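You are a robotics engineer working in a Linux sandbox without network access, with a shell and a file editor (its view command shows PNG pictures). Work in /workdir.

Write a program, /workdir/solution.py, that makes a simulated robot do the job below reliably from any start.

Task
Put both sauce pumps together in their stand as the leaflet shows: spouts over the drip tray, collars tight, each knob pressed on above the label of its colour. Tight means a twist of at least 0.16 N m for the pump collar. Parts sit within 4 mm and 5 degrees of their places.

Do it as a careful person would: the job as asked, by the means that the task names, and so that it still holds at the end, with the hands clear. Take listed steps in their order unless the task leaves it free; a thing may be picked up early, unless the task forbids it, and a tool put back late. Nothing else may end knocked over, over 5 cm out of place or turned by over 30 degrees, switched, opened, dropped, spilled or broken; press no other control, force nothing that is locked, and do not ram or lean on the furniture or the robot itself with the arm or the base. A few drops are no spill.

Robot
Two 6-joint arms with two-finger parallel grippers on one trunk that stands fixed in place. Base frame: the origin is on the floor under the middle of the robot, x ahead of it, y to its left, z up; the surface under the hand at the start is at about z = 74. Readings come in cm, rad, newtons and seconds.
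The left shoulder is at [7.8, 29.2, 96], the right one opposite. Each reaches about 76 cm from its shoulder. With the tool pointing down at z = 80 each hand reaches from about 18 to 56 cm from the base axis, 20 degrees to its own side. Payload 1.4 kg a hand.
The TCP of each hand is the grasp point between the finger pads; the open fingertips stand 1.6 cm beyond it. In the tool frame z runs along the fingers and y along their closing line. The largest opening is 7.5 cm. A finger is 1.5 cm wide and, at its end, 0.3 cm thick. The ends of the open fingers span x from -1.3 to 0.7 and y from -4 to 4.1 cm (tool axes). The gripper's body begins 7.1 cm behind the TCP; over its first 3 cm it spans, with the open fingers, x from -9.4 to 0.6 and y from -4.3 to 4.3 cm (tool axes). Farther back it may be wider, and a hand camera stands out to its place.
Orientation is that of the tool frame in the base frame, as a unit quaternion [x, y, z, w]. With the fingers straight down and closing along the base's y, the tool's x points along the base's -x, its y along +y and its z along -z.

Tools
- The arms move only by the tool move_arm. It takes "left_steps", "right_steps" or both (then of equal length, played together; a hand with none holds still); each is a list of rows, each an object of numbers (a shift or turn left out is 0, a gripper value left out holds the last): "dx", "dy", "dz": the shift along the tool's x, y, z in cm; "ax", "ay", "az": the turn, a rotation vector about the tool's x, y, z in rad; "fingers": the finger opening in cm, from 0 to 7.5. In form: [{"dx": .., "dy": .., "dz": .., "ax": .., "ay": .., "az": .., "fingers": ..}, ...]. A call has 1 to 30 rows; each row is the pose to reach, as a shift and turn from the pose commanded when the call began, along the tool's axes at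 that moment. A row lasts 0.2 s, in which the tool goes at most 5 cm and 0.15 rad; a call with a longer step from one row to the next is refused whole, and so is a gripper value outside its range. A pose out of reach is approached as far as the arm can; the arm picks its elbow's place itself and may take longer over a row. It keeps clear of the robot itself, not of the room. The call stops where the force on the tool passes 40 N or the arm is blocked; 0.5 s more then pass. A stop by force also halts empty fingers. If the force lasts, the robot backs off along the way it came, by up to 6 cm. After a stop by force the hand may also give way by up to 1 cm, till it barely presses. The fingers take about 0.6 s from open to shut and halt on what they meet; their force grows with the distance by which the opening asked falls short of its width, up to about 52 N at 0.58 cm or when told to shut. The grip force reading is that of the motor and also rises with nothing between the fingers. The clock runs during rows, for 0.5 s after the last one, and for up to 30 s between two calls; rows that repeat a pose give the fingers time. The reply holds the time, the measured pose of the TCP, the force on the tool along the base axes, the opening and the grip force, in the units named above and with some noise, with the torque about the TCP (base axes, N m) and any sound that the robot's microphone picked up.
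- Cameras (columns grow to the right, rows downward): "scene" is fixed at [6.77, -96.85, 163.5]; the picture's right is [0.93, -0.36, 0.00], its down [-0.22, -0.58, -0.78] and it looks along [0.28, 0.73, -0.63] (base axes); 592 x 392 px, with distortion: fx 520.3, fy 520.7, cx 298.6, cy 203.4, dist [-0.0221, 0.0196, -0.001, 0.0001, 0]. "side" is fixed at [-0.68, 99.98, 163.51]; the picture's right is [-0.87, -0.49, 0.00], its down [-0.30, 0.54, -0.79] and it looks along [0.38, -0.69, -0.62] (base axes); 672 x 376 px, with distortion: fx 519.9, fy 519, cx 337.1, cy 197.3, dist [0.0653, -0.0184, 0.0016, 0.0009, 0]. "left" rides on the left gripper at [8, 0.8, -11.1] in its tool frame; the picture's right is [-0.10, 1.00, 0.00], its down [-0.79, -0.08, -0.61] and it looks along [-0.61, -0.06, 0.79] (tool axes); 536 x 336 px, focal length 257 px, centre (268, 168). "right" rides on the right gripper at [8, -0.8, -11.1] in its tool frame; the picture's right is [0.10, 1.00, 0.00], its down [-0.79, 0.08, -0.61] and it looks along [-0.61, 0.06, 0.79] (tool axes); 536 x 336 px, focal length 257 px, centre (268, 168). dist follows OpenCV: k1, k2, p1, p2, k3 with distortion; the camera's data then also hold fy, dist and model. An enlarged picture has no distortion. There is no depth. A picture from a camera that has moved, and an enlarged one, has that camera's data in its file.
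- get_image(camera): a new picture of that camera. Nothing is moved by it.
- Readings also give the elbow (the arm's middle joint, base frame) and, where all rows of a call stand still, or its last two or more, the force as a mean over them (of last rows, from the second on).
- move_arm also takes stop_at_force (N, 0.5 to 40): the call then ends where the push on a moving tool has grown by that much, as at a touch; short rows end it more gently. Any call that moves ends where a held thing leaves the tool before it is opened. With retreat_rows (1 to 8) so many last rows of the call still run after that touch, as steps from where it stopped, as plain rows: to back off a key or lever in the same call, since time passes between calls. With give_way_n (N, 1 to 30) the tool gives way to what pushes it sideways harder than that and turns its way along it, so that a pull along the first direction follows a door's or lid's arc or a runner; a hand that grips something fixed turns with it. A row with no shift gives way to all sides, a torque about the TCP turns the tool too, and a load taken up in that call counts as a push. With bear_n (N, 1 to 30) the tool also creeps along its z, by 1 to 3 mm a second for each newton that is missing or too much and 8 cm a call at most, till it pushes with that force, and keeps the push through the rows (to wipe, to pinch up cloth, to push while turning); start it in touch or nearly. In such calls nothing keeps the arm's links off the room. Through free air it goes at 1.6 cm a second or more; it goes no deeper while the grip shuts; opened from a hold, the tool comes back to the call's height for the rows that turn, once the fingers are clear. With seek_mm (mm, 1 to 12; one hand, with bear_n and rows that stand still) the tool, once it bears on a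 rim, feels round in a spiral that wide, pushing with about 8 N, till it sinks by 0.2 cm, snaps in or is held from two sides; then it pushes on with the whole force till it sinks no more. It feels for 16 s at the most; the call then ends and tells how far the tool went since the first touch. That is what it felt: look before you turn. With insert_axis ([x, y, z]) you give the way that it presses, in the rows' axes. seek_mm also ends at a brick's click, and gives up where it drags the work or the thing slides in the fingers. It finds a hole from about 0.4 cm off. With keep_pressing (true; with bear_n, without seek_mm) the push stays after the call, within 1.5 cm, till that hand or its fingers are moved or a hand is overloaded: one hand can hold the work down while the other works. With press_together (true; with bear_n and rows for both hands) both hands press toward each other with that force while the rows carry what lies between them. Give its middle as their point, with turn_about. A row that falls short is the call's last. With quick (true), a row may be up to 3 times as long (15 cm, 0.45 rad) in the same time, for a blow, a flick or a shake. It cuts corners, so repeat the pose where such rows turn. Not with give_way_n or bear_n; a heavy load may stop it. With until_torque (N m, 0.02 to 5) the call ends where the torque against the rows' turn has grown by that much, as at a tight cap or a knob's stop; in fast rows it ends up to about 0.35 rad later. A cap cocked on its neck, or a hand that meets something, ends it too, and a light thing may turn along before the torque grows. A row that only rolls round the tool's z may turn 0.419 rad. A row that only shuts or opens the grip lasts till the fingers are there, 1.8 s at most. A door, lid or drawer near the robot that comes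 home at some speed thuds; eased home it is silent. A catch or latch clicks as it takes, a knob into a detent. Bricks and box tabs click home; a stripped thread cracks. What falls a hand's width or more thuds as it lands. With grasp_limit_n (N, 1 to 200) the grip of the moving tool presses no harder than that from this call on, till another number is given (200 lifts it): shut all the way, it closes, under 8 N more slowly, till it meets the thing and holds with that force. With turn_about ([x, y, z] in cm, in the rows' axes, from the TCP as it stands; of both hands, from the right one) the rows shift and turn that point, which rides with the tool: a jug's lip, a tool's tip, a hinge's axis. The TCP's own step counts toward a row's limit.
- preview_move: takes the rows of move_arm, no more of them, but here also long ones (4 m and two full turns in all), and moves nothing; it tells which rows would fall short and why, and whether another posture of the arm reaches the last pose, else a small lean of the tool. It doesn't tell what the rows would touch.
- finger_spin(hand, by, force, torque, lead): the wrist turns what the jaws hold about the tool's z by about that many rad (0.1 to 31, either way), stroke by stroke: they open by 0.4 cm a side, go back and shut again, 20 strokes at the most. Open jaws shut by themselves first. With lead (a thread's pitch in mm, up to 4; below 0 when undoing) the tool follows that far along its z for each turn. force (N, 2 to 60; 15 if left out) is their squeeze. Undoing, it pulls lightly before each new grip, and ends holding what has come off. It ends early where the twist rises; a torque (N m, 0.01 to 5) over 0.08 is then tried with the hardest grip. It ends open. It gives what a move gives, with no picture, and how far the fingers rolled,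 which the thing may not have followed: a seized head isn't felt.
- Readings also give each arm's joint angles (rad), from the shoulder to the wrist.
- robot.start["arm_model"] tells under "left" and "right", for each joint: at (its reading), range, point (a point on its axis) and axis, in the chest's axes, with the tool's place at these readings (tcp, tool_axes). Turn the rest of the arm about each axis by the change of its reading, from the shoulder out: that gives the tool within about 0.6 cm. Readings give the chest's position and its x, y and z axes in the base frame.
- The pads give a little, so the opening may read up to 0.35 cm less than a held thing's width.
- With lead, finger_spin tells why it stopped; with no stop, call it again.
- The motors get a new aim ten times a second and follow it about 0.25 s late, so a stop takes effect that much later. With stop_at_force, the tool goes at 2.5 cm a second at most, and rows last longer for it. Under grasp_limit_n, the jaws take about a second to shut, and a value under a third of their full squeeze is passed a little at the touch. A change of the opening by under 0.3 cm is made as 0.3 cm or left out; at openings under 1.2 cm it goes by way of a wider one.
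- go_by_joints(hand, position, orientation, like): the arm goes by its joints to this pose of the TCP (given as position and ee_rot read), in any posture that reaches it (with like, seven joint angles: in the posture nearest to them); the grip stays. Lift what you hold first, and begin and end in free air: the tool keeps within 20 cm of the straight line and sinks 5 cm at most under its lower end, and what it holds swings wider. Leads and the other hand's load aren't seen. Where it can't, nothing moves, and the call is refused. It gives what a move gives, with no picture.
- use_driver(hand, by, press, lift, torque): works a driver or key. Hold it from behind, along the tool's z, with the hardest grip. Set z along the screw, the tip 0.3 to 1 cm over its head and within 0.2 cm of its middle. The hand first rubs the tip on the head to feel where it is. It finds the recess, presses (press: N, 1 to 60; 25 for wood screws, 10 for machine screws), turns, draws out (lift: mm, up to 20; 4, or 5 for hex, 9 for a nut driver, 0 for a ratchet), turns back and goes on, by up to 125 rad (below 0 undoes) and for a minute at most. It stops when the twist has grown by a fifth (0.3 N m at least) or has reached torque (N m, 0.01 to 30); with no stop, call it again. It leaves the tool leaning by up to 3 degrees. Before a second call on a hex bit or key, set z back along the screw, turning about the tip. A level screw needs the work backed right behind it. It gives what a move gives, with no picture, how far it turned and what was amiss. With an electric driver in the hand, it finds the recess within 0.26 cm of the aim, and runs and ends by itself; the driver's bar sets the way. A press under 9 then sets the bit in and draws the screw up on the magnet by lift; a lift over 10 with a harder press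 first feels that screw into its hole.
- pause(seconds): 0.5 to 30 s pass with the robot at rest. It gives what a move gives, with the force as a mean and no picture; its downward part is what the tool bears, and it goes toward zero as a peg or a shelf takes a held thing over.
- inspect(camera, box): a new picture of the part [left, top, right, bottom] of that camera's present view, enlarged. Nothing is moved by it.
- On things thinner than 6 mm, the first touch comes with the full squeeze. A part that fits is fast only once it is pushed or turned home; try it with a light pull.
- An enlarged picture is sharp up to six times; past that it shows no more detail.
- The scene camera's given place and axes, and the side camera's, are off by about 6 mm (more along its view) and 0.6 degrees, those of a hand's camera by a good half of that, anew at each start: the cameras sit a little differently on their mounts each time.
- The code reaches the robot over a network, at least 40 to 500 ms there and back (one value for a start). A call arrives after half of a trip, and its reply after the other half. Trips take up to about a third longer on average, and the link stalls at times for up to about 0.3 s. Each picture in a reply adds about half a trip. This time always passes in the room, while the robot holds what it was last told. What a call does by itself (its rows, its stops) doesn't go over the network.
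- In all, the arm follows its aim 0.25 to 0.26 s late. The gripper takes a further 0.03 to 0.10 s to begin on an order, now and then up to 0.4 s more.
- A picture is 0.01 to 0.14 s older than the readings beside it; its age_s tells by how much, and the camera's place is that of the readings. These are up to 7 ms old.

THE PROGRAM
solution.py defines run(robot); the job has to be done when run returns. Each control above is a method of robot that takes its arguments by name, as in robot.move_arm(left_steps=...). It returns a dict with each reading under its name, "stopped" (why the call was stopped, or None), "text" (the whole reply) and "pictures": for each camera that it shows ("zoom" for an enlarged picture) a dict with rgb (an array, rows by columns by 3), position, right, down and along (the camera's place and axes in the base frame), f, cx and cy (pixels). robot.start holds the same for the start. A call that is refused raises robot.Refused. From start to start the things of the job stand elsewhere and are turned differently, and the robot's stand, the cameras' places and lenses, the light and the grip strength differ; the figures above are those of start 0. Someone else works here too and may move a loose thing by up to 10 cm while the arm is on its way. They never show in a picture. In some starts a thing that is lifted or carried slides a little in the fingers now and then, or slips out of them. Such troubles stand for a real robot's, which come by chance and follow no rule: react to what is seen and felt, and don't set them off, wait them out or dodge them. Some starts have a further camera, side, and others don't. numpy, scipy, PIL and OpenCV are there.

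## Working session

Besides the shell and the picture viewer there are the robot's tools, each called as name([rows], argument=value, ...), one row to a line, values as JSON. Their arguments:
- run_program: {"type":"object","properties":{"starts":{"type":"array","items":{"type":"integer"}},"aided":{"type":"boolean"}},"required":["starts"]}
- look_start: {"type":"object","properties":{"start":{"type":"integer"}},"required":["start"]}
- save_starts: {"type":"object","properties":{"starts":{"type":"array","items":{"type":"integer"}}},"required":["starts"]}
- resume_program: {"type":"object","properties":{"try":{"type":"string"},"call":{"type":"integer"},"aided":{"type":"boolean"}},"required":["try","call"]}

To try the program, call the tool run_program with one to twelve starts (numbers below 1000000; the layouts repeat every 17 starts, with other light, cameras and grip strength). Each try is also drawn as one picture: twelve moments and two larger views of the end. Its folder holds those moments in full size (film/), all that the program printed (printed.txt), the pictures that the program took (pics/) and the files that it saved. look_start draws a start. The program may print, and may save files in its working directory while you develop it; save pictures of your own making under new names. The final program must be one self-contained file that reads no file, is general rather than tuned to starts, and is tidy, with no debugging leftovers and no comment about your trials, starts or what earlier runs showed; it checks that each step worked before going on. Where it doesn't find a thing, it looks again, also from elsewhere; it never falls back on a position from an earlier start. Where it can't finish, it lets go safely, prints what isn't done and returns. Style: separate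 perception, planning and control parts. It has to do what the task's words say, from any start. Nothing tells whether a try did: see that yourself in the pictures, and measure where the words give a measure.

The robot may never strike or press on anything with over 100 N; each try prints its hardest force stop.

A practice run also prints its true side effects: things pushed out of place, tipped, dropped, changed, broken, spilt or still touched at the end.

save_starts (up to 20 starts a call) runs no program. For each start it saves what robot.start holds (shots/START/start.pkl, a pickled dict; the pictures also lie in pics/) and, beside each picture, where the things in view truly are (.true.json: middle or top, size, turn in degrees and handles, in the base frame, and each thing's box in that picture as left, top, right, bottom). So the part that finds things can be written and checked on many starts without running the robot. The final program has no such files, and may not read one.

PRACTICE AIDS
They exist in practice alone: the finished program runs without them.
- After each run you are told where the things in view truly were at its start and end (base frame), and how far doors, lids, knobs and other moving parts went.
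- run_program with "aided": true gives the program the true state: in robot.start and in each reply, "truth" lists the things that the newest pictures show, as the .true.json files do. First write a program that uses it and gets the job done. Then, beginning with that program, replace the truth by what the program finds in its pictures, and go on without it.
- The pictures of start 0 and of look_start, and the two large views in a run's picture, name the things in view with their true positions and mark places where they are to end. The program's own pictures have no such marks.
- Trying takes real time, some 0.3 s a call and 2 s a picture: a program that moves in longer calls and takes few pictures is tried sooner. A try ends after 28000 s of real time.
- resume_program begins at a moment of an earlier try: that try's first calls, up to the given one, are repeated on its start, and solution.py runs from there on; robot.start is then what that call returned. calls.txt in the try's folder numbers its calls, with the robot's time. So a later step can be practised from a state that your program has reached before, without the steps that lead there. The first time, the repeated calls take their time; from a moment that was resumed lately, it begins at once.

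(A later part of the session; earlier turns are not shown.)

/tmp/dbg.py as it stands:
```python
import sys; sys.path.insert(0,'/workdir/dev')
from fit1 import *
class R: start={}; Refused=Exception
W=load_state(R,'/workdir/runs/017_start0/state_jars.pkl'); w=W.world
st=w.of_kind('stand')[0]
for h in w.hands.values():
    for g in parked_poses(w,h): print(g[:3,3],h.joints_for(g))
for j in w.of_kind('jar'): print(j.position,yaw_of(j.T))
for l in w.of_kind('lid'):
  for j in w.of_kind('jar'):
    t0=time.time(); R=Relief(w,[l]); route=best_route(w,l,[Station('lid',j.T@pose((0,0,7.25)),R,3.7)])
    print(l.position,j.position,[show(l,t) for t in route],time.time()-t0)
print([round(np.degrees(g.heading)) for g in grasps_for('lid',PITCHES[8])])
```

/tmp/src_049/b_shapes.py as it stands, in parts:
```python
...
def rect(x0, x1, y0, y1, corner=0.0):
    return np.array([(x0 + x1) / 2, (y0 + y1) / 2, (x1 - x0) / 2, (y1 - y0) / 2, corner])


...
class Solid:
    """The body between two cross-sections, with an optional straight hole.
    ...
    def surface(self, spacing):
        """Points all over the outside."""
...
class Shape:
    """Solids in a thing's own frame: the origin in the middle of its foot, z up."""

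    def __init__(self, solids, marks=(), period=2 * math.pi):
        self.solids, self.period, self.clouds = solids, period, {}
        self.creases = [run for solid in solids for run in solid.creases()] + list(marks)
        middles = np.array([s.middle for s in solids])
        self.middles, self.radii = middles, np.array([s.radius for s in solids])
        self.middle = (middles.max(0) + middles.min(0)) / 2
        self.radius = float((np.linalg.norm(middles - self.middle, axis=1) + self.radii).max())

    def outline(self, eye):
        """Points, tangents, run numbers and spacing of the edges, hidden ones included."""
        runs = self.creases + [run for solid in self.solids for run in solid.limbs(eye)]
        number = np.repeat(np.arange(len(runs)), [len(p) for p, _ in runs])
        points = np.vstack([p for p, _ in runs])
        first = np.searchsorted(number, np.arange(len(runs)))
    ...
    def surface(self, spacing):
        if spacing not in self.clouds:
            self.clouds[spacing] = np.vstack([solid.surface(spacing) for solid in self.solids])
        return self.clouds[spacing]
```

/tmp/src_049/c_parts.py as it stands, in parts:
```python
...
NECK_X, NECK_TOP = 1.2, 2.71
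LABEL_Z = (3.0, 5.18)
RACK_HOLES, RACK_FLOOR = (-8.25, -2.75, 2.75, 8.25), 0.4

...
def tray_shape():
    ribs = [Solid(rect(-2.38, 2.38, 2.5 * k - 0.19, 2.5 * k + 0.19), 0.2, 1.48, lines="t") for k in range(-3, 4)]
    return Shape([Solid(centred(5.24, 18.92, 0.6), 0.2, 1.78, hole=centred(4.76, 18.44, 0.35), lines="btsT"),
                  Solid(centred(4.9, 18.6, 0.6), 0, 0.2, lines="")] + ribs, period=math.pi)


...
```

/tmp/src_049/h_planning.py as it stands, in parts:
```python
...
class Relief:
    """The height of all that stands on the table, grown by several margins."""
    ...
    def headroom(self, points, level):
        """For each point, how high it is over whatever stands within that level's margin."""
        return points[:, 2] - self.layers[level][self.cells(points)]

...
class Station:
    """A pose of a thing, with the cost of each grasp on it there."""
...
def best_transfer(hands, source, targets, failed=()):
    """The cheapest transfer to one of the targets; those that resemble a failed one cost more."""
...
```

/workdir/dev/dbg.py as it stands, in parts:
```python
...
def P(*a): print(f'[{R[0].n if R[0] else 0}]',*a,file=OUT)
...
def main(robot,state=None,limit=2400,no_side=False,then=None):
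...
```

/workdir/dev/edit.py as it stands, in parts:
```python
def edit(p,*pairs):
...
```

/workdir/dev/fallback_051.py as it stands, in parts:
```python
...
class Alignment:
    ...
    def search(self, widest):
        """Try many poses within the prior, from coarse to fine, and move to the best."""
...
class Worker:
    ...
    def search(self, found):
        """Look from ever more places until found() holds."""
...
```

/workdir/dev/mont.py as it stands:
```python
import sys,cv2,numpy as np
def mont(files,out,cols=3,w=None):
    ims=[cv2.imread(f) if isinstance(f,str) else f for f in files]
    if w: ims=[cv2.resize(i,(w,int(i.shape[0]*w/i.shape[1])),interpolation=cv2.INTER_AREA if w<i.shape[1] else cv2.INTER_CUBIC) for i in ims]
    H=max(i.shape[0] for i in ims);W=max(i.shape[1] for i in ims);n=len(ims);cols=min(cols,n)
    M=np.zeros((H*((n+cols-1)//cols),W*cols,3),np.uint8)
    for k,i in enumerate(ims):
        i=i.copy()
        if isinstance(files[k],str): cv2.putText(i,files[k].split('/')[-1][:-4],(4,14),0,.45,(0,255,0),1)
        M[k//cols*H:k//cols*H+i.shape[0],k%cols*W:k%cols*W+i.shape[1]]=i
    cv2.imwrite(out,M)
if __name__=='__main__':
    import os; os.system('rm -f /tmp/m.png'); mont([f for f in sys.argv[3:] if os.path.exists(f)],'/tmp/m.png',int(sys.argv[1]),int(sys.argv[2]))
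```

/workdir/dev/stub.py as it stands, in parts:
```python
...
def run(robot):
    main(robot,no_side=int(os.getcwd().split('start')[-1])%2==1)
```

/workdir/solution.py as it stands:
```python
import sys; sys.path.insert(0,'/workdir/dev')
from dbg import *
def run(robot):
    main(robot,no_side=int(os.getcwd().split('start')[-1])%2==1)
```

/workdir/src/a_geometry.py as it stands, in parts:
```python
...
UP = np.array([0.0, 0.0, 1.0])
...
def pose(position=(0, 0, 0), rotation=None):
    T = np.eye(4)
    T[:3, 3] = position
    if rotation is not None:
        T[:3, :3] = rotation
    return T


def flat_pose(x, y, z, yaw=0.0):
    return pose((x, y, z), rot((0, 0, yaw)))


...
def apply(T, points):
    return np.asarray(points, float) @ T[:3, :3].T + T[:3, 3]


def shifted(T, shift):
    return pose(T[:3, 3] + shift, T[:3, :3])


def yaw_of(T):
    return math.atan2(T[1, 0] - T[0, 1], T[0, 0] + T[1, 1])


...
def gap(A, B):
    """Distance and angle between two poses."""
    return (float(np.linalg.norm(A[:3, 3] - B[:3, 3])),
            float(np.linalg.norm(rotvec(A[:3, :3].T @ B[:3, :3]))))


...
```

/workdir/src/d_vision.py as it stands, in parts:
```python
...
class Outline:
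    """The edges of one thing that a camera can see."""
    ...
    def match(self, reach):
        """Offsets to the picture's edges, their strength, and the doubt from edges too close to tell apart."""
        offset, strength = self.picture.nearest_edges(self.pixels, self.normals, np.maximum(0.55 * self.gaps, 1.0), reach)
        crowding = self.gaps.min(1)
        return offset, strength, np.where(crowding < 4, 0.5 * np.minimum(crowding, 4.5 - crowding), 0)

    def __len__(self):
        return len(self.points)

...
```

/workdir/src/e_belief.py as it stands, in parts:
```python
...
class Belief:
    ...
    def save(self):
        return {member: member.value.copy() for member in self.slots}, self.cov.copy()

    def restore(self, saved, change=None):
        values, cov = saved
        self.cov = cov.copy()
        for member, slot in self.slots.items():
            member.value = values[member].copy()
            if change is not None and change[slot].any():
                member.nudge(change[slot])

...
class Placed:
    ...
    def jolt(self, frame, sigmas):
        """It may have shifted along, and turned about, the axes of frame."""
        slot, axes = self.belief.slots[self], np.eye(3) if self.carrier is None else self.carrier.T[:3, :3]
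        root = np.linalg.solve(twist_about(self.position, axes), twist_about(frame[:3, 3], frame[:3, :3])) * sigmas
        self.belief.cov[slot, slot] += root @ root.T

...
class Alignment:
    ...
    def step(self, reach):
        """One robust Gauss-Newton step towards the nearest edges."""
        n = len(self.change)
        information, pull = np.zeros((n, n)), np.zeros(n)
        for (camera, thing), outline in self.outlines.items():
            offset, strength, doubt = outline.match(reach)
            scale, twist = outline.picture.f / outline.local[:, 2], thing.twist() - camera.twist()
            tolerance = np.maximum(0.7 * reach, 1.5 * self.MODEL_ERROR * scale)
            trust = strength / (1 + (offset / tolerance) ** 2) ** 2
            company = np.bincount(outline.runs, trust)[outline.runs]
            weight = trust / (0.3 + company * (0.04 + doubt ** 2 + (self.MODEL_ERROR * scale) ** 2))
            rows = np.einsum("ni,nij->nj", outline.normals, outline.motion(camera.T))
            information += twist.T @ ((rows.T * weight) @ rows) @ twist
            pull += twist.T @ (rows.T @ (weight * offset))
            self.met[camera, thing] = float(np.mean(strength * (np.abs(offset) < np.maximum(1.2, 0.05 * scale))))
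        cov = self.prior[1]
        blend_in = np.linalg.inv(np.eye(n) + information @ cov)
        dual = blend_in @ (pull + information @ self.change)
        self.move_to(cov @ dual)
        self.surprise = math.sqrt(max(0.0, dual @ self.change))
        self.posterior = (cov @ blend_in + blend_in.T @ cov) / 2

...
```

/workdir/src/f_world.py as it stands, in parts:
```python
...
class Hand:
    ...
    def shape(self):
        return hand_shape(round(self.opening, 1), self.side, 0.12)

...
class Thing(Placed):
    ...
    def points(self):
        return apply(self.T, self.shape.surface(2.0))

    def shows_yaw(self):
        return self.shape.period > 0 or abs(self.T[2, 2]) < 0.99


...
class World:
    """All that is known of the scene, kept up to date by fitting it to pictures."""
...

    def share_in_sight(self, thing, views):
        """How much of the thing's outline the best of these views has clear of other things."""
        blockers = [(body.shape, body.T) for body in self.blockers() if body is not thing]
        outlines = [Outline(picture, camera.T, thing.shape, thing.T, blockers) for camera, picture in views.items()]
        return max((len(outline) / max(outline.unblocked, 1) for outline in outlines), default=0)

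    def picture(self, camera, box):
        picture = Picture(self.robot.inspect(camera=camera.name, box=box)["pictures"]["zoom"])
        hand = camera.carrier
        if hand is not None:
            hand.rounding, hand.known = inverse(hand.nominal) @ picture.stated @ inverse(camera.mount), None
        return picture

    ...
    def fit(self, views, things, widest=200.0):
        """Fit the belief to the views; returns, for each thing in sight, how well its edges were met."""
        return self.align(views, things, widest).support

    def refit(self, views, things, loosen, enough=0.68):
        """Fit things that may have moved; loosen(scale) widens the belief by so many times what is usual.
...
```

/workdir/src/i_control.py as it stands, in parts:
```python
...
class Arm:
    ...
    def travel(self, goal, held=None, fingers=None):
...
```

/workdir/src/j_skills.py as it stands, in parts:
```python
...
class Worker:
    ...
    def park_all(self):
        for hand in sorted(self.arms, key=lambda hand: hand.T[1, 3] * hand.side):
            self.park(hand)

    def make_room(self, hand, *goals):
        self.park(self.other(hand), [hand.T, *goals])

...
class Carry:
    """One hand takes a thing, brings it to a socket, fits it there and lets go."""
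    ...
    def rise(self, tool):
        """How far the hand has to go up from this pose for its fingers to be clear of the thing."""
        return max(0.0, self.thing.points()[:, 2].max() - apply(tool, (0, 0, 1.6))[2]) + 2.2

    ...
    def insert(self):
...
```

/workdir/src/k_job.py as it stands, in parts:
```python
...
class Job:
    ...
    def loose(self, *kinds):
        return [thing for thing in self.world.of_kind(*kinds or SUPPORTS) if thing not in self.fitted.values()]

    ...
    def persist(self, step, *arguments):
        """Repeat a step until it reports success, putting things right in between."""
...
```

```bash
cd /workdir; cat > dev/callpics.py <<'E'
import sys,glob,subprocess
d=sys.argv[1]; calls=[int(l.split()[0]) for l in open(d+'/calls.txt') if 'inspect' in l]
files=sorted(glob.glob(d+'/pics/*_zoom.png'),key=lambda p:int(p.split('/')[-1].split('_')[0])); m=dict(zip(calls,files))
want=[c for a in sys.argv[4:] for c in (range(int(a.split('-')[0]),int(a.split('-')[-1])+1)) if c in m]
print(len(calls),len(files),want); subprocess.run(['python3','/workdir/dev/mont.py',sys.argv[2],sys.argv[3]]+[m[c] for c in want])
E
sed -n 30,56p runs/051_start156/calls.txt | awk '{printf "%s:%s:%s ", $1,$2,substr($4,1,4)}'; python3 dev/callpics.py runs/051_start156 4 400 44-71 82-85
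```

```text
30:28.0:move 31:28.1:insp 32:31.5:move 33:31.6:insp 34:34.1:move 35:34.2:insp 36:36.5:move 37:36.5:insp 38:40.0:move 39:40.0:insp 40:46.0:move 41:46.1:insp 42:46.2:insp 43:46.3:insp 44:46.4:insp 45:47.4:insp 46:47.5:insp 47:48.5:move 48:49.8:move 49:51.9:move 50:53.5:move 51:53.6:insp 52:53.7:insp 53:53.8:insp 54:53.9:insp 55:54.8:insp 56:54.9:insp 230 230 [44, 45, 46, 51, 52, 53, 54, 55, 56, 59, 63, 64, 65, 66, 68, 69, 70, 71, 82, 83, 84, 85]
```

View /tmp/m.png

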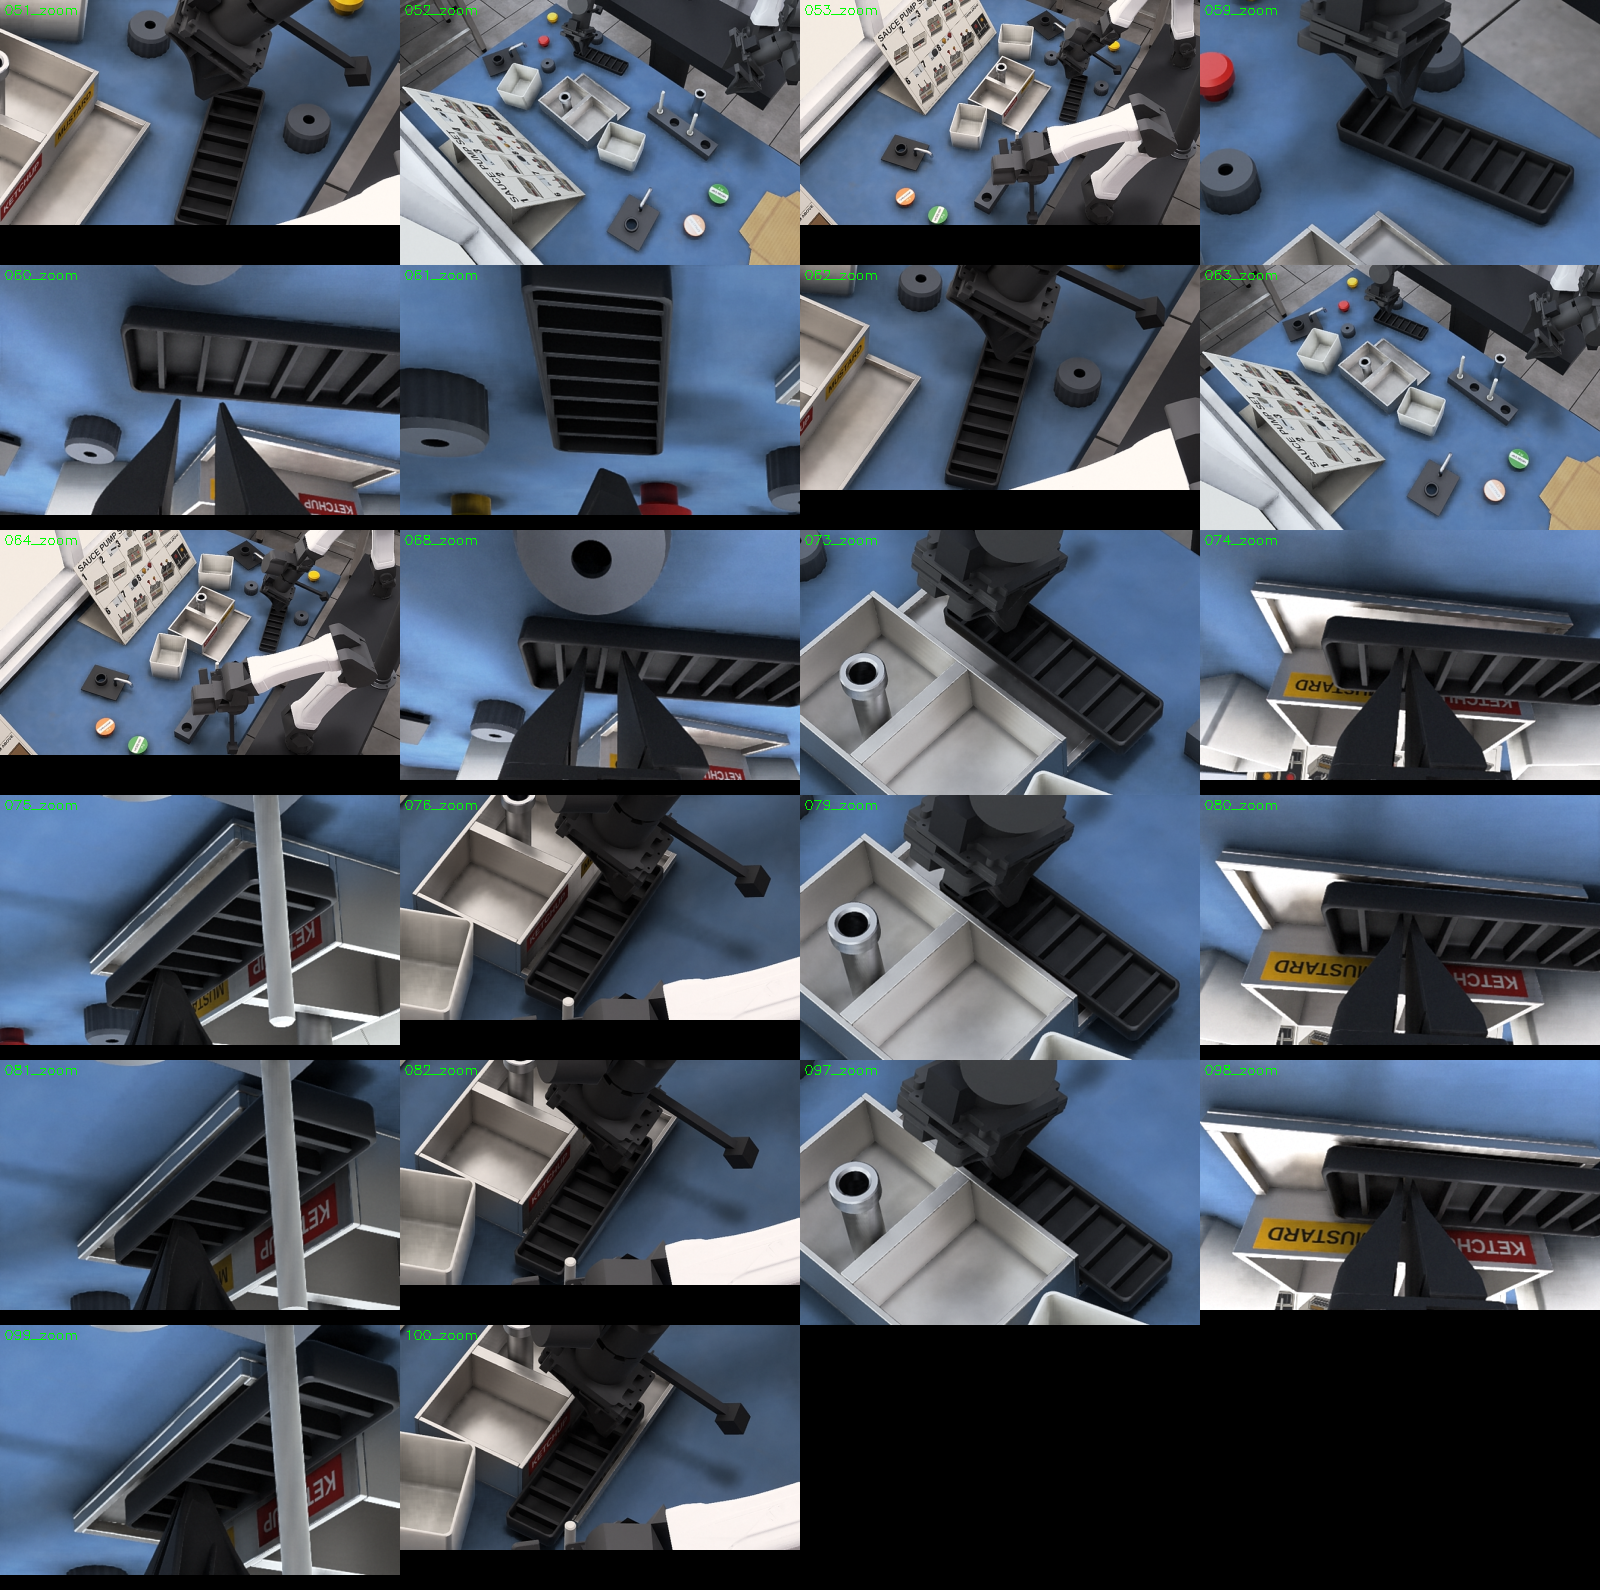

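```bash
cd /workdir
cat > /tmp/e3.py <<'E'
import sys; sys.path.insert(0,'/workdir/dev')
from edit import edit
edit('src/b_shapes.py',
 ('''    """Solids in a thing's own frame: the origin in the middle of its foot, z up."""

    def __init__(self, solids, marks=(), period=2 * math.pi):
        self.solids, self.period, self.clouds = solids, period, {}
''','''    """Solids in a thing's own frame: the origin in the middle of its foot, z up.

    It looks the same when turned by period (0: by any angle), and nearly so when moved by one of the shifts alike.
    """

    def __init__(self, solids, marks=(), period=2 * math.pi, alike=()):
        self.solids, self.period, self.alike, self.clouds = solids, period, alike, {}
'''))
edit('src/c_parts.py',
 ('''    ribs = [Solid(rect(-2.38, 2.38, 2.5 * k - 0.19, 2.5 * k + 0.19), 0.2, 1.48, lines="t") for k in range(-3, 4)]
''','''    ribs = [Solid(rect(-2.38, 2.38, RIB_GAP * k - 0.19, RIB_GAP * k + 0.19), 0.2, 1.48, lines="t") for k in range(-3, 4)]
'''),
 ('''lines="")] + ribs, period=math.pi)''','''lines="")] + ribs,
                 period=math.pi, alike=[(0, RIB_GAP * k, 0) for k in range(-4, 5) if k])'''),
 ('LABEL_Z = (3.0, 5.18)\n','LABEL_Z, RIB_GAP = (3.0, 5.18), 2.5\n'))
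edit('src/d_vision.py',
 ('''    def __len__(self):''','''    def met(self, offset, strength):
        """How well these matches bear out each point."""
        return strength * (np.abs(offset) < np.maximum(1.2, 0.05 * self.picture.f / self.local[:, 2]))

    def __len__(self):'''))
edit('src/e_belief.py',
 ('float(np.mean(strength * (np.abs(offset) < np.maximum(1.2, 0.05 * scale))))','float(outline.met(offset, strength).mean())'))
edit('src/f_world.py',
 (('    def share_in_sight(','    def picture('),'''    def outlines(self, thing, T, views):
        """What these views would show of the thing, were it at T."""
        blockers = [(body.shape, body.T) for body in self.blockers() if body is not thing]
        outlines = [Outline(picture, camera.T, thing.shape, T, blockers) for camera, picture in views.items()]
        return [outline for outline in outlines if len(outline)]

    def share_in_sight(self, thing, views):
        """How much of the thing's outline the best of these views has clear of other things."""
        return max((len(outline) / outline.unblocked for outline in self.outlines(thing, thing.T, views)), default=0)

    def tell_apart(self, views, thing):
        """Move a fitted thing to that one of its look-alike places which the views bear out best; returns whether it moved."""
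        def evidence(shift):
            outlines = self.outlines(thing, thing.T @ pose(shift), views)
            return sum((outline.met(*outline.match(1.5)[:2]) - 0.45).sum() / len(outline) ** 0.3 for outline in outlines)
        self.note_alike(thing, evidence)  # build:drop
        best = max([(0, 0, 0), *thing.shape.alike], key=evidence) if thing.shape.alike else (0, 0, 0)
        thing.value = thing.value @ pose(best)
        return any(best)

    def note_alike(self, thing, evidence):  # build:drop
        pass  # build:drop

'''))
E
python3 /tmp/e3.py
cat > dev/shifts.py <<'E'
"""how often is a displaced thing accepted at a wrong place? (shifts the belief, not the thing)"""
from dbg import *
def note_alike(s,thing,evidence):
    if thing.shape.alike: P('     alike',' '.join('%.0f'%evidence((0,2.5*k,0)) for k in range(-4,5)))
World.note_alike=note_alike
def trial(job,rng,kind,size):
    w=job.world; W=job.worker; things=job.loose(kind); thing=things[rng.integers(len(things))]; true=thing.T.copy(); saved=None
    relief=Relief(w,[thing]); hands=list(w.hands.values())
    for _ in range(30):
        a=rng.uniform(0,2*np.pi)
        if kind in('tray','jar','lid') and rng.random()<.6: a=yaw_of(true)+np.pi/2*(1+2*rng.integers(2) if kind=='tray' else rng.integers(4))+rng.normal()*.12
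        T=shifted(true,size*np.array([np.cos(a),np.sin(a),0]))
        if relief.headroom(apply(T,thing.shape.surface(1.)),1).min()<-.3 or T[0,3]<24: continue
        st=Station(kind,T,relief); tr=best_transfer(hands,st,[st])
        if math.isfinite(tr.cost): break
    else: return
    thing.value=T; c=Carry.__new__(Carry); c.thing=thing; goal=shifted(T@tr.pick.tool,c.rise(T@tr.pick.tool)*UP)
    try:
        W.make_room(tr.hand,goal); W.arms[tr.hand].travel(goal,fingers=tr.pick.hold.opening)
    except Trouble as e:
        thing.value=true; return
    views=w.views(thing.points()); w.fit(views,[o for o in w.things if o is not thing]); saved=w.belief.save()
    sig=np.array([.1,.1,0,0,0,.015*thing.shows_yaw()]); frame=flat_pose(*thing.position)
    sup=w.refit(views,[thing],lambda s:thing.jolt(frame,s*sig)).get(thing,1); e1=gap(thing.T,true)[0]; g=gap(thing.T,T)[0]
    w.tell_apart(views,thing); e2=gap(thing.T,true)[0]
    P('TRIAL %s size %.1f sup %.2f gap %.1f err %.1f err2 %.1f'%(kind,size,sup,g,e1,e2))
    w.belief.restore(saved); thing.value=true; thing.jolt(true,[.05,.05,0,0,0,0])
def shifts(job,seconds=420):
    job.persist(job.explore); rng=np.random.default_rng(int(os.getcwd().split('start')[-1])); t0=time.time()
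    for k in range(200):
        if time.time()-t0>seconds: break
        kind=['tray','jar','tray','lid','tray','jar','lid','barrel','collar','knob'][k%10]
        trial(job,rng,kind,0.0 if rng.random()<.2 else rng.uniform(1,10))
    job.worker.park_all()
E
cat > dev/stub_shifts.py <<'E'
import sys; sys.path.insert(0,'/workdir/dev')
from shifts import *
def run(robot):
    main(robot,no_side=int(os.getcwd().split('start')[-1])%2==1,then=shifts,limit=900)
E
cp dev/stub_shifts.py solution.py; cd /tmp && python3 -c "
import sys; sys.path.insert(0,'/workdir/dev'); import shifts; print('ok')"
```

```text
ok
```

run_program(starts=[156,155,158,161], aided=true)

```text
start 156: the program ran to its end; ended at 835 s after 689 calls; force stops 0; side effects: none; picture: runs/053_start156/film.png
truly, at the start (base frame, cm): sauce jar middle [52.1, 19.7, 78.0], turned 19.0 degrees; pump lid middle [63.0, 34.9, 76.8], turned -79.0 degrees; pump barrel middle [26.5, 27.2, 79.0], turned 37.0 degrees; pump plunger middle [35.5, 31.2, 81.1], turned -90.0 degrees; sauce jar middle [57.4, -17.5, 78.0], turned -67.0 degrees; pump lid middle [51.8, -32.5, 76.8], turned -110.0 degrees; pump barrel middle [53.2, -0.9, 79.4], turned 124.0 degrees; pump plunger middle [35.5, 20.2, 81.1], turned -90.0 degrees; drip tray middle [35.6, -13.3, 74.9], turned 103.0 degrees; pump collar middle [44.9, -19.6, 75.4], turned -168.0 degrees; red pump knob middle [38.8, -28.4, 75.5], turned 175.0 degrees; pump collar middle [25.1, -16.3, 75.4], turned 123.0 degrees; yellow pump knob middle [29.0, -34.7, 75.5], turned -84.0 degrees; herb dip pot middle [44.5, 47.5, 75.1], turned -80.0 degrees
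truly, at the end (base frame, cm): sauce jar middle [52.1, 19.7, 78.0], turned 19.0 degrees; pump lid middle [63.0, 34.9, 76.8], turned -79.0 degrees; pump barrel middle [26.5, 27.2, 79.0], turned 37.0 degrees; pump plunger middle [35.5, 31.2, 81.1], turned -90.0 degrees; sauce jar middle [57.4, -17.5, 78.0], turned -67.0 degrees; pump lid middle [51.8, -32.5, 76.8], turned -110.0 degrees; pump barrel middle [53.2, -0.9, 79.4], turned 124.0 degrees; pump plunger middle [35.5, 20.2, 81.1], turned -90.0 degrees; drip tray middle [35.6, -13.3, 74.9], turned 103.0 degrees; pump collar middle [44.9, -19.6, 75.4], turned -168.0 degrees; red pump knob middle [38.8, -28.4, 75.5], turned 175.0 degrees; pump collar middle [25.1, -16.3, 75.4], turned 123.0 degrees; yellow pump knob middle [29.0, -34.7, 75.5], turned -84.0 degrees; herb dip pot middle [44.5, 47.5, 75.1], turned -80.0 degrees; pizza box lid flap middle [41.5, 58.9, 74.1], turned to 0.0 degrees (shut 90.0, open 0.0); chilli dip pot middle [55.5, 47.5, 75.1], turned -105.0 degrees
truly, parts that move: pizza box lid flap turns from 90 (shut) to 0 (open) degrees: 0 at the start, 0 to 0 on the way, 0 at the end
DONE 686 446 127

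start 155: the program ran to its end; ended at 965 s after 659 calls; force stops 0; side effects: none; picture: runs/053_start155/film.png
truly, at the start (base frame, cm): sauce jar middle [47.0, 26.0, 78.0], turned -82.0 degrees; pump lid middle [49.3, 38.3, 76.8], turned -86.0 degrees; pump barrel middle [27.8, 24.7, 79.0], turned 152.0 degrees; pump plunger middle [35.5, 36.2, 81.1], turned -90.0 degrees; sauce jar middle [54.6, -14.5, 78.0], turned 92.0 degrees; pump lid middle [54.4, -26.3, 76.8], turned -86.0 degrees; pump barrel middle [59.2, 14.9, 79.0], turned -55.0 degrees; pump plunger middle [35.5, 25.2, 81.1], turned -90.0 degrees; drip tray middle [29.2, 7.3, 74.9], turned 91.0 degrees; pump collar middle [41.9, -8.5, 75.4], turned 173.0 degrees; red pump knob middle [31.5, -22.2, 75.5], turned 101.0 degrees; pump collar middle [26.9, -12.8, 75.4], turned 34.0 degrees; yellow pump knob middle [39.7, -24.1, 75.5], turned -123.0 degrees; herb dip pot middle [44.5, 52.5, 75.1], turned -80.0 degrees; chilli dip pot middle [55.5, 52.5, 75.1], turned -105.0 degrees
truly, at the end (base frame, cm): sauce jar middle [47.0, 26.0, 78.0], turned -82.0 degrees; pump lid middle [49.3, 38.3, 76.8], turned -86.0 degrees; pump barrel middle [27.8, 24.7, 79.0], turned 152.0 degrees; pump plunger middle [35.5, 36.2, 81.1], turned -90.0 degrees; sauce jar middle [54.6, -14.5, 78.0], turned 92.0 degrees; pump lid middle [54.4, -26.3, 76.8], turned -86.0 degrees; pump barrel middle [59.2, 14.9, 79.0], turned -55.0 degrees; pump plunger middle [35.5, 25.2, 81.1], turned -90.0 degrees; drip tray middle [34.4, -0.1, 74.9], turned 93.0 degrees; pump collar middle [41.9, -8.5, 75.4], turned 173.0 degrees; red pump knob middle [31.5, -22.2, 75.5], turned 101.0 degrees; pump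 collar middle [26.9, -12.8, 75.4], turned 34.0 degrees; yellow pump knob middle [39.7, -24.1, 75.5], turned -123.0 degrees; herb dip pot middle [44.5, 52.5, 75.1], turned -80.0 degrees; pizza box lid flap middle [41.5, 63.9, 74.1], turned to 0.0 degrees (shut 90.0, open 0.0); chilli dip pot middle [55.5, 52.5, 75.1], turned -105.0 degrees
truly, parts that move: pizza box lid flap turns from 90 (shut) to 0 (open) degrees: 0 at the start, 0 to 0 on the way, 0 at the end
DONE 659 446 120

start 158: the program ran to its end; ended at 789 s after 697 calls; force stops 0; side effects: none; picture: runs/053_start158/film.png
truly, at the start (base frame, cm): sauce jar middle [62.3, 16.5, 78.0], turned 85.0 degrees; pump lid middle [54.0, 33.1, 76.8], turned -32.0 degrees; pump barrel middle [32.1, 27.3, 79.0], turned 165.0 degrees; pump plunger middle [40.5, 31.2, 81.1], turned -90.0 degrees; sauce jar middle [54.1, -19.2, 78.0], turned -94.0 degrees; pump lid middle [62.1, -32.3, 76.8], turned -91.0 degrees; pump barrel middle [34.0, 33.0, 79.0], turned 175.0 degrees; pump plunger middle [40.5, 20.2, 81.1], turned -90.0 degrees; drip tray middle [40.7, -11.5, 74.9], turned -75.0 degrees; pump collar middle [44.5, -30.6, 75.4], turned 33.0 degrees; red pump knob middle [31.9, -31.1, 75.5], turned -86.0 degrees; pump collar middle [31.3, -16.5, 75.4], turned -6.0 degrees; yellow pump knob middle [33.1, 7.6, 75.5], turned 88.0 degrees; herb dip pot middle [49.5, 47.5, 75.1], turned -80.0 degrees; chilli dip pot middle [60.5, 47.5, 75.1], turned -105.0 degrees
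truly, at the end (base frame, cm): sauce jar middle [62.3, 16.5, 78.0], turned 85.0 degrees; pump lid middle [54.0, 33.1, 76.8], turned -32.0 degrees; pump barrel middle [32.1, 27.3, 79.0], turned 165.0 degrees; pump plunger middle [40.5, 31.2, 81.1], turned -90.0 degrees; sauce jar middle [54.4, -19.3, 78.0], turned -94.0 degrees; pump lid middle [62.1, -32.3, 76.8], turned -91.0 degrees; pump barrel middle [34.0, 33.0, 79.0], turned 175.0 degrees; pump plunger middle [40.5, 20.2, 81.1], turned -90.0 degrees; drip tray middle [40.7, -11.5, 74.9], turned -75.0 degrees; pump collar middle [44.5, -30.6, 75.4], turned 33.0 degrees; red pump knob middle [31.9, -31.1, 75.5], turned -86.0 degrees; pump collar middle [31.3, -16.5, 75.4], turned -6.0 degrees; yellow pump knob middle [33.1, 7.6, 75.5], turned 88.0 degrees; herb dip pot middle [49.5, 47.5, 75.1], turned -80.0 degrees; pizza box lid flap middle [46.5, 58.9, 74.1], turned to 0.0 degrees (shut 90.0, open 0.0); chilli dip pot middle [60.5, 47.5, 75.1], turned -105.0 degrees
truly, parts that move: pizza box lid flap turns from 90 (shut) to 0 (open) degrees: 0 at the start, 0 to 0 on the way, 0 at the end
DONE 697 446 130

start 161: the program ran to its end; ended at 1094 s after 594 calls; force stops 0; side effects: none; picture: runs/053_start161/film.png
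truly, at the start (base frame, cm): sauce jar middle [55.2, 19.0, 78.0], turned 162.0 degrees; pump lid middle [55.9, 33.8, 76.8], turned -85.0 degrees; pump barrel middle [40.6, 48.2, 79.0], turned 7.0 degrees; pump plunger middle [40.5, 31.2, 81.1], turned -90.0 degrees; sauce jar middle [60.1, -16.7, 78.0], turned 40.0 degrees; pump lid middle [55.3, -31.3, 76.8], turned -87.0 degrees; pump barrel middle [31.1, 21.8, 79.0], turned 127.0 degrees; pump plunger middle [40.5, 20.2, 81.1], turned -90.0 degrees; drip tray middle [35.0, -12.3, 74.9], turned -91.0 degrees; pump collar middle [47.1, -14.0, 75.4], turned 54.0 degrees; red pump knob middle [40.5, -35.2, 75.5], turned 90.0 degrees; pump collar middle [33.4, -36.2, 75.4], turned 9.0 degrees; yellow pump knob middle [43.1, -21.9, 75.5], turned 91.0 degrees
truly, at the end (base frame, cm): sauce jar middle [55.2, 19.0, 78.0], turned 162.0 degrees; pump lid middle [55.9, 33.8, 76.8], turned -85.0 degrees; pump barrel middle [40.6, 48.2, 79.0], turned 7.0 degrees; pump plunger middle [40.5, 31.2, 81.1], turned -90.0 degrees; sauce jar middle [60.1, -16.7, 78.0], turned 40.0 degrees; pump lid middle [55.3, -31.3, 76.8], turned -87.0 degrees; pump barrel middle [31.1, 21.8, 79.0], turned 127.0 degrees; pump plunger middle [40.5, 20.2, 81.1], turned -90.0 degrees; drip tray middle [35.0, -12.3, 74.9], turned -91.0 degrees; pump collar middle [47.1, -14.0, 75.4], turned 54.0 degrees; red pump knob middle [40.5, -35.2, 75.5], turned 90.0 degrees; pump collar middle [33.4, -36.2, 75.4], turned 9.0 degrees; yellow pump knob middle [43.1, -21.9, 75.5], turned 91.0 degrees; herb dip pot middle [49.5, 47.5, 75.1], turned -80.0 degrees; pizza box lid flap middle [46.5, 58.9, 74.1], turned to 0.0 degrees (shut 90.0, open 0.0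); chilli dip pot middle [60.5, 47.5, 75.1], turned -105.0 degrees
truly, parts that move: pizza box lid flap turns from 90 (shut) to 0 (open) degrees: 0 at the start, 0 to 0 on the way, 0 at the end; pizza box right lid wing turns from 90 (shut) to 0 (open) degrees: 0 at the start, 0 to 0 on the way, 0 at the end
DONE 594 448 111
```

```bash
cd /workdir; cp dev/fallback_051.py solution.py; python3 - <<'E'
import glob,re,numpy as np
rows=[]
for f in glob.glob('runs/053_*/log.txt'):
    for l in open(f):
        m=re.search(r'TRIAL (\w+) size (\S+) sup (\S+) gap (\S+) err (\S+) err2 (\S+)',l)
        if m and not ('155' in f and m[1]=='tray'): rows.append((m[1],*map(float,m.groups()[1:])))
for k in ['tray','jar','lid','barrel','collar','knob']:
    R=[r for r in rows if r[0]==k]
    print(k,len(R),'right:',' '.join('%.0f'%(100*s) for s in sorted(r[2] for r in R if r[4]<.6)))
    print('   wrong(sup/gap/err2):',' '.join('%.0f/%.1f/%.1f'%(100*r[2],r[3],r[5]) for r in sorted(R,key=lambda r:-r[2]) if r[4]>=.6 and r[2]>.3), '| low',sum(r[4]>=.6 and r[2]<=.3 for r in R))
E
grep -h -A1 "alike" runs/053_start15[68]/log.txt | grep -v "^--" | paste - - | sed 's/\[[0-9]*\]//g; s/  */ /g' | cut -c1-130 | head -24
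```

```text
tray 115 right: 70 75 77 78 78 79 79 79 79 79 79 80 80 80 80 80 80 80 80 80 81 81 81 81 81 83 84 84 85 85 85 85 85 85 85 85 85 85 85 85 85 86
   wrong(sup/gap/err2): 64/1.5/0.0 62/2.4/0.0 61/1.3/0.0 61/0.7/0.0 60/0.1/0.0 60/1.5/0.0 60/1.3/0.0 59/1.8/0.0 59/0.4/0.0 59/1.5/0.0 58/0.2/0.0 58/2.1/0.0 58/1.0/0.0 58/4.7/0.0 56/1.2/0.0 55/0.9/0.0 55/2.4/0.0 54/0.7/0.0 54/5.1/0.0 53/1.4/0.0 53/0.6/0.0 53/1.1/0.0 52/0.9/0.0 52/0.7/0.0 52/0.8/0.0 52/1.2/0.0 52/0.9/0.0 51/0.8/0.0 51/1.8/0.1 50/1.6/0.0 50/1.3/0.0 50/0.2/0.0 50/1.2/0.0 49/0.4/0.1 49/0.6/0.0 49/0.3/0.0 49/0.6/0.0 49/4.5/0.0 47/1.9/0.0 47/1.6/0.0 46/2.9/0.0 44/2.8/0.0 44/1.6/0.0 44/1.1/0.0 44/1.4/0.1 44/1.9/0.0 43/1.2/0.0 43/1.1/0.0 43/2.6/0.0 42/1.3/0.0 42/1.7/0.1 41/0.7/0.0 41/2.0/0.0 41/1.5/0.0 41/2.0/0.4 38/1.1/0.1 38/1.1/0.0 38/1.1/0.0 38/1.4/0.1 38/2.0/0.1 38/0.5/0.0 37/3.2/0.1 37/1.8/0.0 37/1.1/0.0 37/0.9/0.0 37/2.1/0.0 36/1.2/0.0 35/1.3/0.0 35/0.4/0.1 34/2.9/0.0 | low 3
jar 95 right: 53 56 61 64 66 67 68 71 71 71 71 72 72 73 73 73 73 74 74 74 75 76 76 76 77 77 77 78 78 78 79 79 80 80 80 80 80 80 82 83 83 84 84 85 88
   wrong(sup/gap/err2): 59/3.9/0.6 45/2.5/2.3 44/3.0/2.5 39/3.1/4.5 39/2.9/4.8 33/1.4/2.6 33/2.9/8.4 31/2.8/3.6 31/2.4/8.7 | low 41
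lid 104 right: 64 66 72 72 73 73 73 74 74 74 75 75 75 75 75 75 75 75 75 75 75 75 75 75 75 76 76 76 76 76 76 76 76 76 76 76 77 77 77 78 78 78 78 78 79 80 80 80 80 80 81 81 81 82
   wrong(sup/gap/err2): 33/3.5/3.1 32/3.5/2.7 | low 48
barrel 45 right: 64 69 73 75 77 78 78 78 79 79 79 79 79 80 80 80 80 81 81 81 82 82 83 84
   wrong(sup/gap/err2): 43/1.4/2.0 32/1.9/7.6 32/2.7/3.3 31/1.5/8.3 | low 17
collar 49 right: 55 62 68 71 78 78 79 79 80 80 80 81 81 81 81 82 82 83 83 84 84 84 85 85 85 86 86 87 88
   wrong(sup/gap/err2): 36/3.4/1.6 | low 19
knob 49 right: 69 78 80 81 84 84 86 86 87 87 87 88 88 88 88 88 89 89 90 90 90 91 91 91 91 91 92
   wrong(sup/gap/err2): 80/5.0/11.5 40/4.2/2.8 31/4.1/5.1 | low 19
 alike 5 17 30 45 99 43 28 14 4	 TRIAL tray size 0.0 sup 0.85 gap 0.0 err 0.0 err2 0.0
 alike 11 21 30 43 95 38 21 5 -6	 TRIAL tray size 2.1 sup 0.85 gap 2.1 err 0.1 err2 0.1
 alike 6 16 31 45 98 44 28 16 6	 TRIAL tray size 0.0 sup 0.85 gap 0.0 err 0.0 err2 0.0
 alike 5 19 32 46 99 43 28 14 4	 TRIAL tray size 0.0 sup 0.85 gap 0.0 err 0.0 err2 0.0
 alike 21 28 40 88 35 11 -4 -17 -28	 TRIAL tray size 3.8 sup 0.60 gap 1.3 err 2.5 err2 0.0
 alike 25 60 16 -1 -20 -36 -48 -59 -72	 TRIAL tray size 9.2 sup 0.37 gap 1.8 err 7.5 err2 0.0
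 alike 28 36 82 30 8 -10 -22 -33 -44	 TRIAL tray size 4.5 sup 0.49 gap 0.6 err 5.0 err2 0.0
 alike 5 17 30 43 95 40 26 13 2	 TRIAL tray size 0.0 sup 0.84 gap 0.0 err 0.0 err2 0.0
 alike 1 18 30 46 99 45 38 26 16	 TRIAL tray size 1.5 sup 0.85 gap 1.5 err 0.0 err2 0.0
 alike 12 24 33 41 89 32 12 -4 -19	 TRIAL tray size 4.3 sup 0.84 gap 4.3 err 0.0 err2 0.0
 alike 7 21 33 47 99 44 30 14 4	 TRIAL tray size 0.0 sup 0.85 gap 0.0 err 0.0 err2 0.0
 alike 31 35 47 85 29 9 -11 -24 -34	 TRIAL tray size 5.9 sup 0.58 gap 4.7 err 2.5 err2 0.0
 alike 7 21 32 46 98 44 28 15 4	 TRIAL tray size 0.0 sup 0.85 gap 0.0 err 0.0 err2 0.0
 alike 26 38 83 32 9 -10 -23 -33 -45	 TRIAL tray size 5.2 sup 0.49 gap 0.3 err 5.0 err2 0.0
 alike 12 24 35 46 98 41 25 9 -1	 TRIAL tray size 1.4 sup 0.85 gap 1.4 err 0.0 err2 0.0
 alike 8 18 30 39 88 28 12 -5 -19	 TRIAL tray size 4.1 sup 0.81 gap 4.1 err 0.0 err2 0.0
 alike 21 34 73 23 4 -13 -24 -36 -48	 TRIAL tray size 5.3 sup 0.47 gap 1.9 err 5.0 err2 0.0
 alike 25 63 17 1 -19 -33 -47 -56 -71	 TRIAL tray size 8.6 sup 0.37 gap 1.1 err 7.5 err2 0.0
 alike 25 66 18 1 -20 -33 -48 -57 -70	 TRIAL tray size 8.4 sup 0.37 gap 0.9 err 7.5 err2 0.0
 alike 6 19 32 46 97 44 28 13 2	 TRIAL tray size 0.0 sup 0.85 gap 0.0 err 0.0 err2 0.0
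 alike 24 34 81 28 9 -12 -24 -34 -46	 TRIAL tray size 5.5 sup 0.49 gap 0.6 err 5.0 err2 0.0
 alike 25 31 69 29 9 -11 -27 -39 -50	 TRIAL tray size 8.2 sup 0.49 gap 4.5 err 5.0 err2 0.0
 alike 25 58 16 -2 -19 -36 -48 -59 -71	 TRIAL tray size 9.5 sup 0.37 gap 2.1 err 7.5 err2 0.0
 alike 27 69 18 1 -18 -33 -45 -54 -67	 TRIAL tray size 7.8 sup 0.38 gap 1.1 err 7.5 err2 0.0
```

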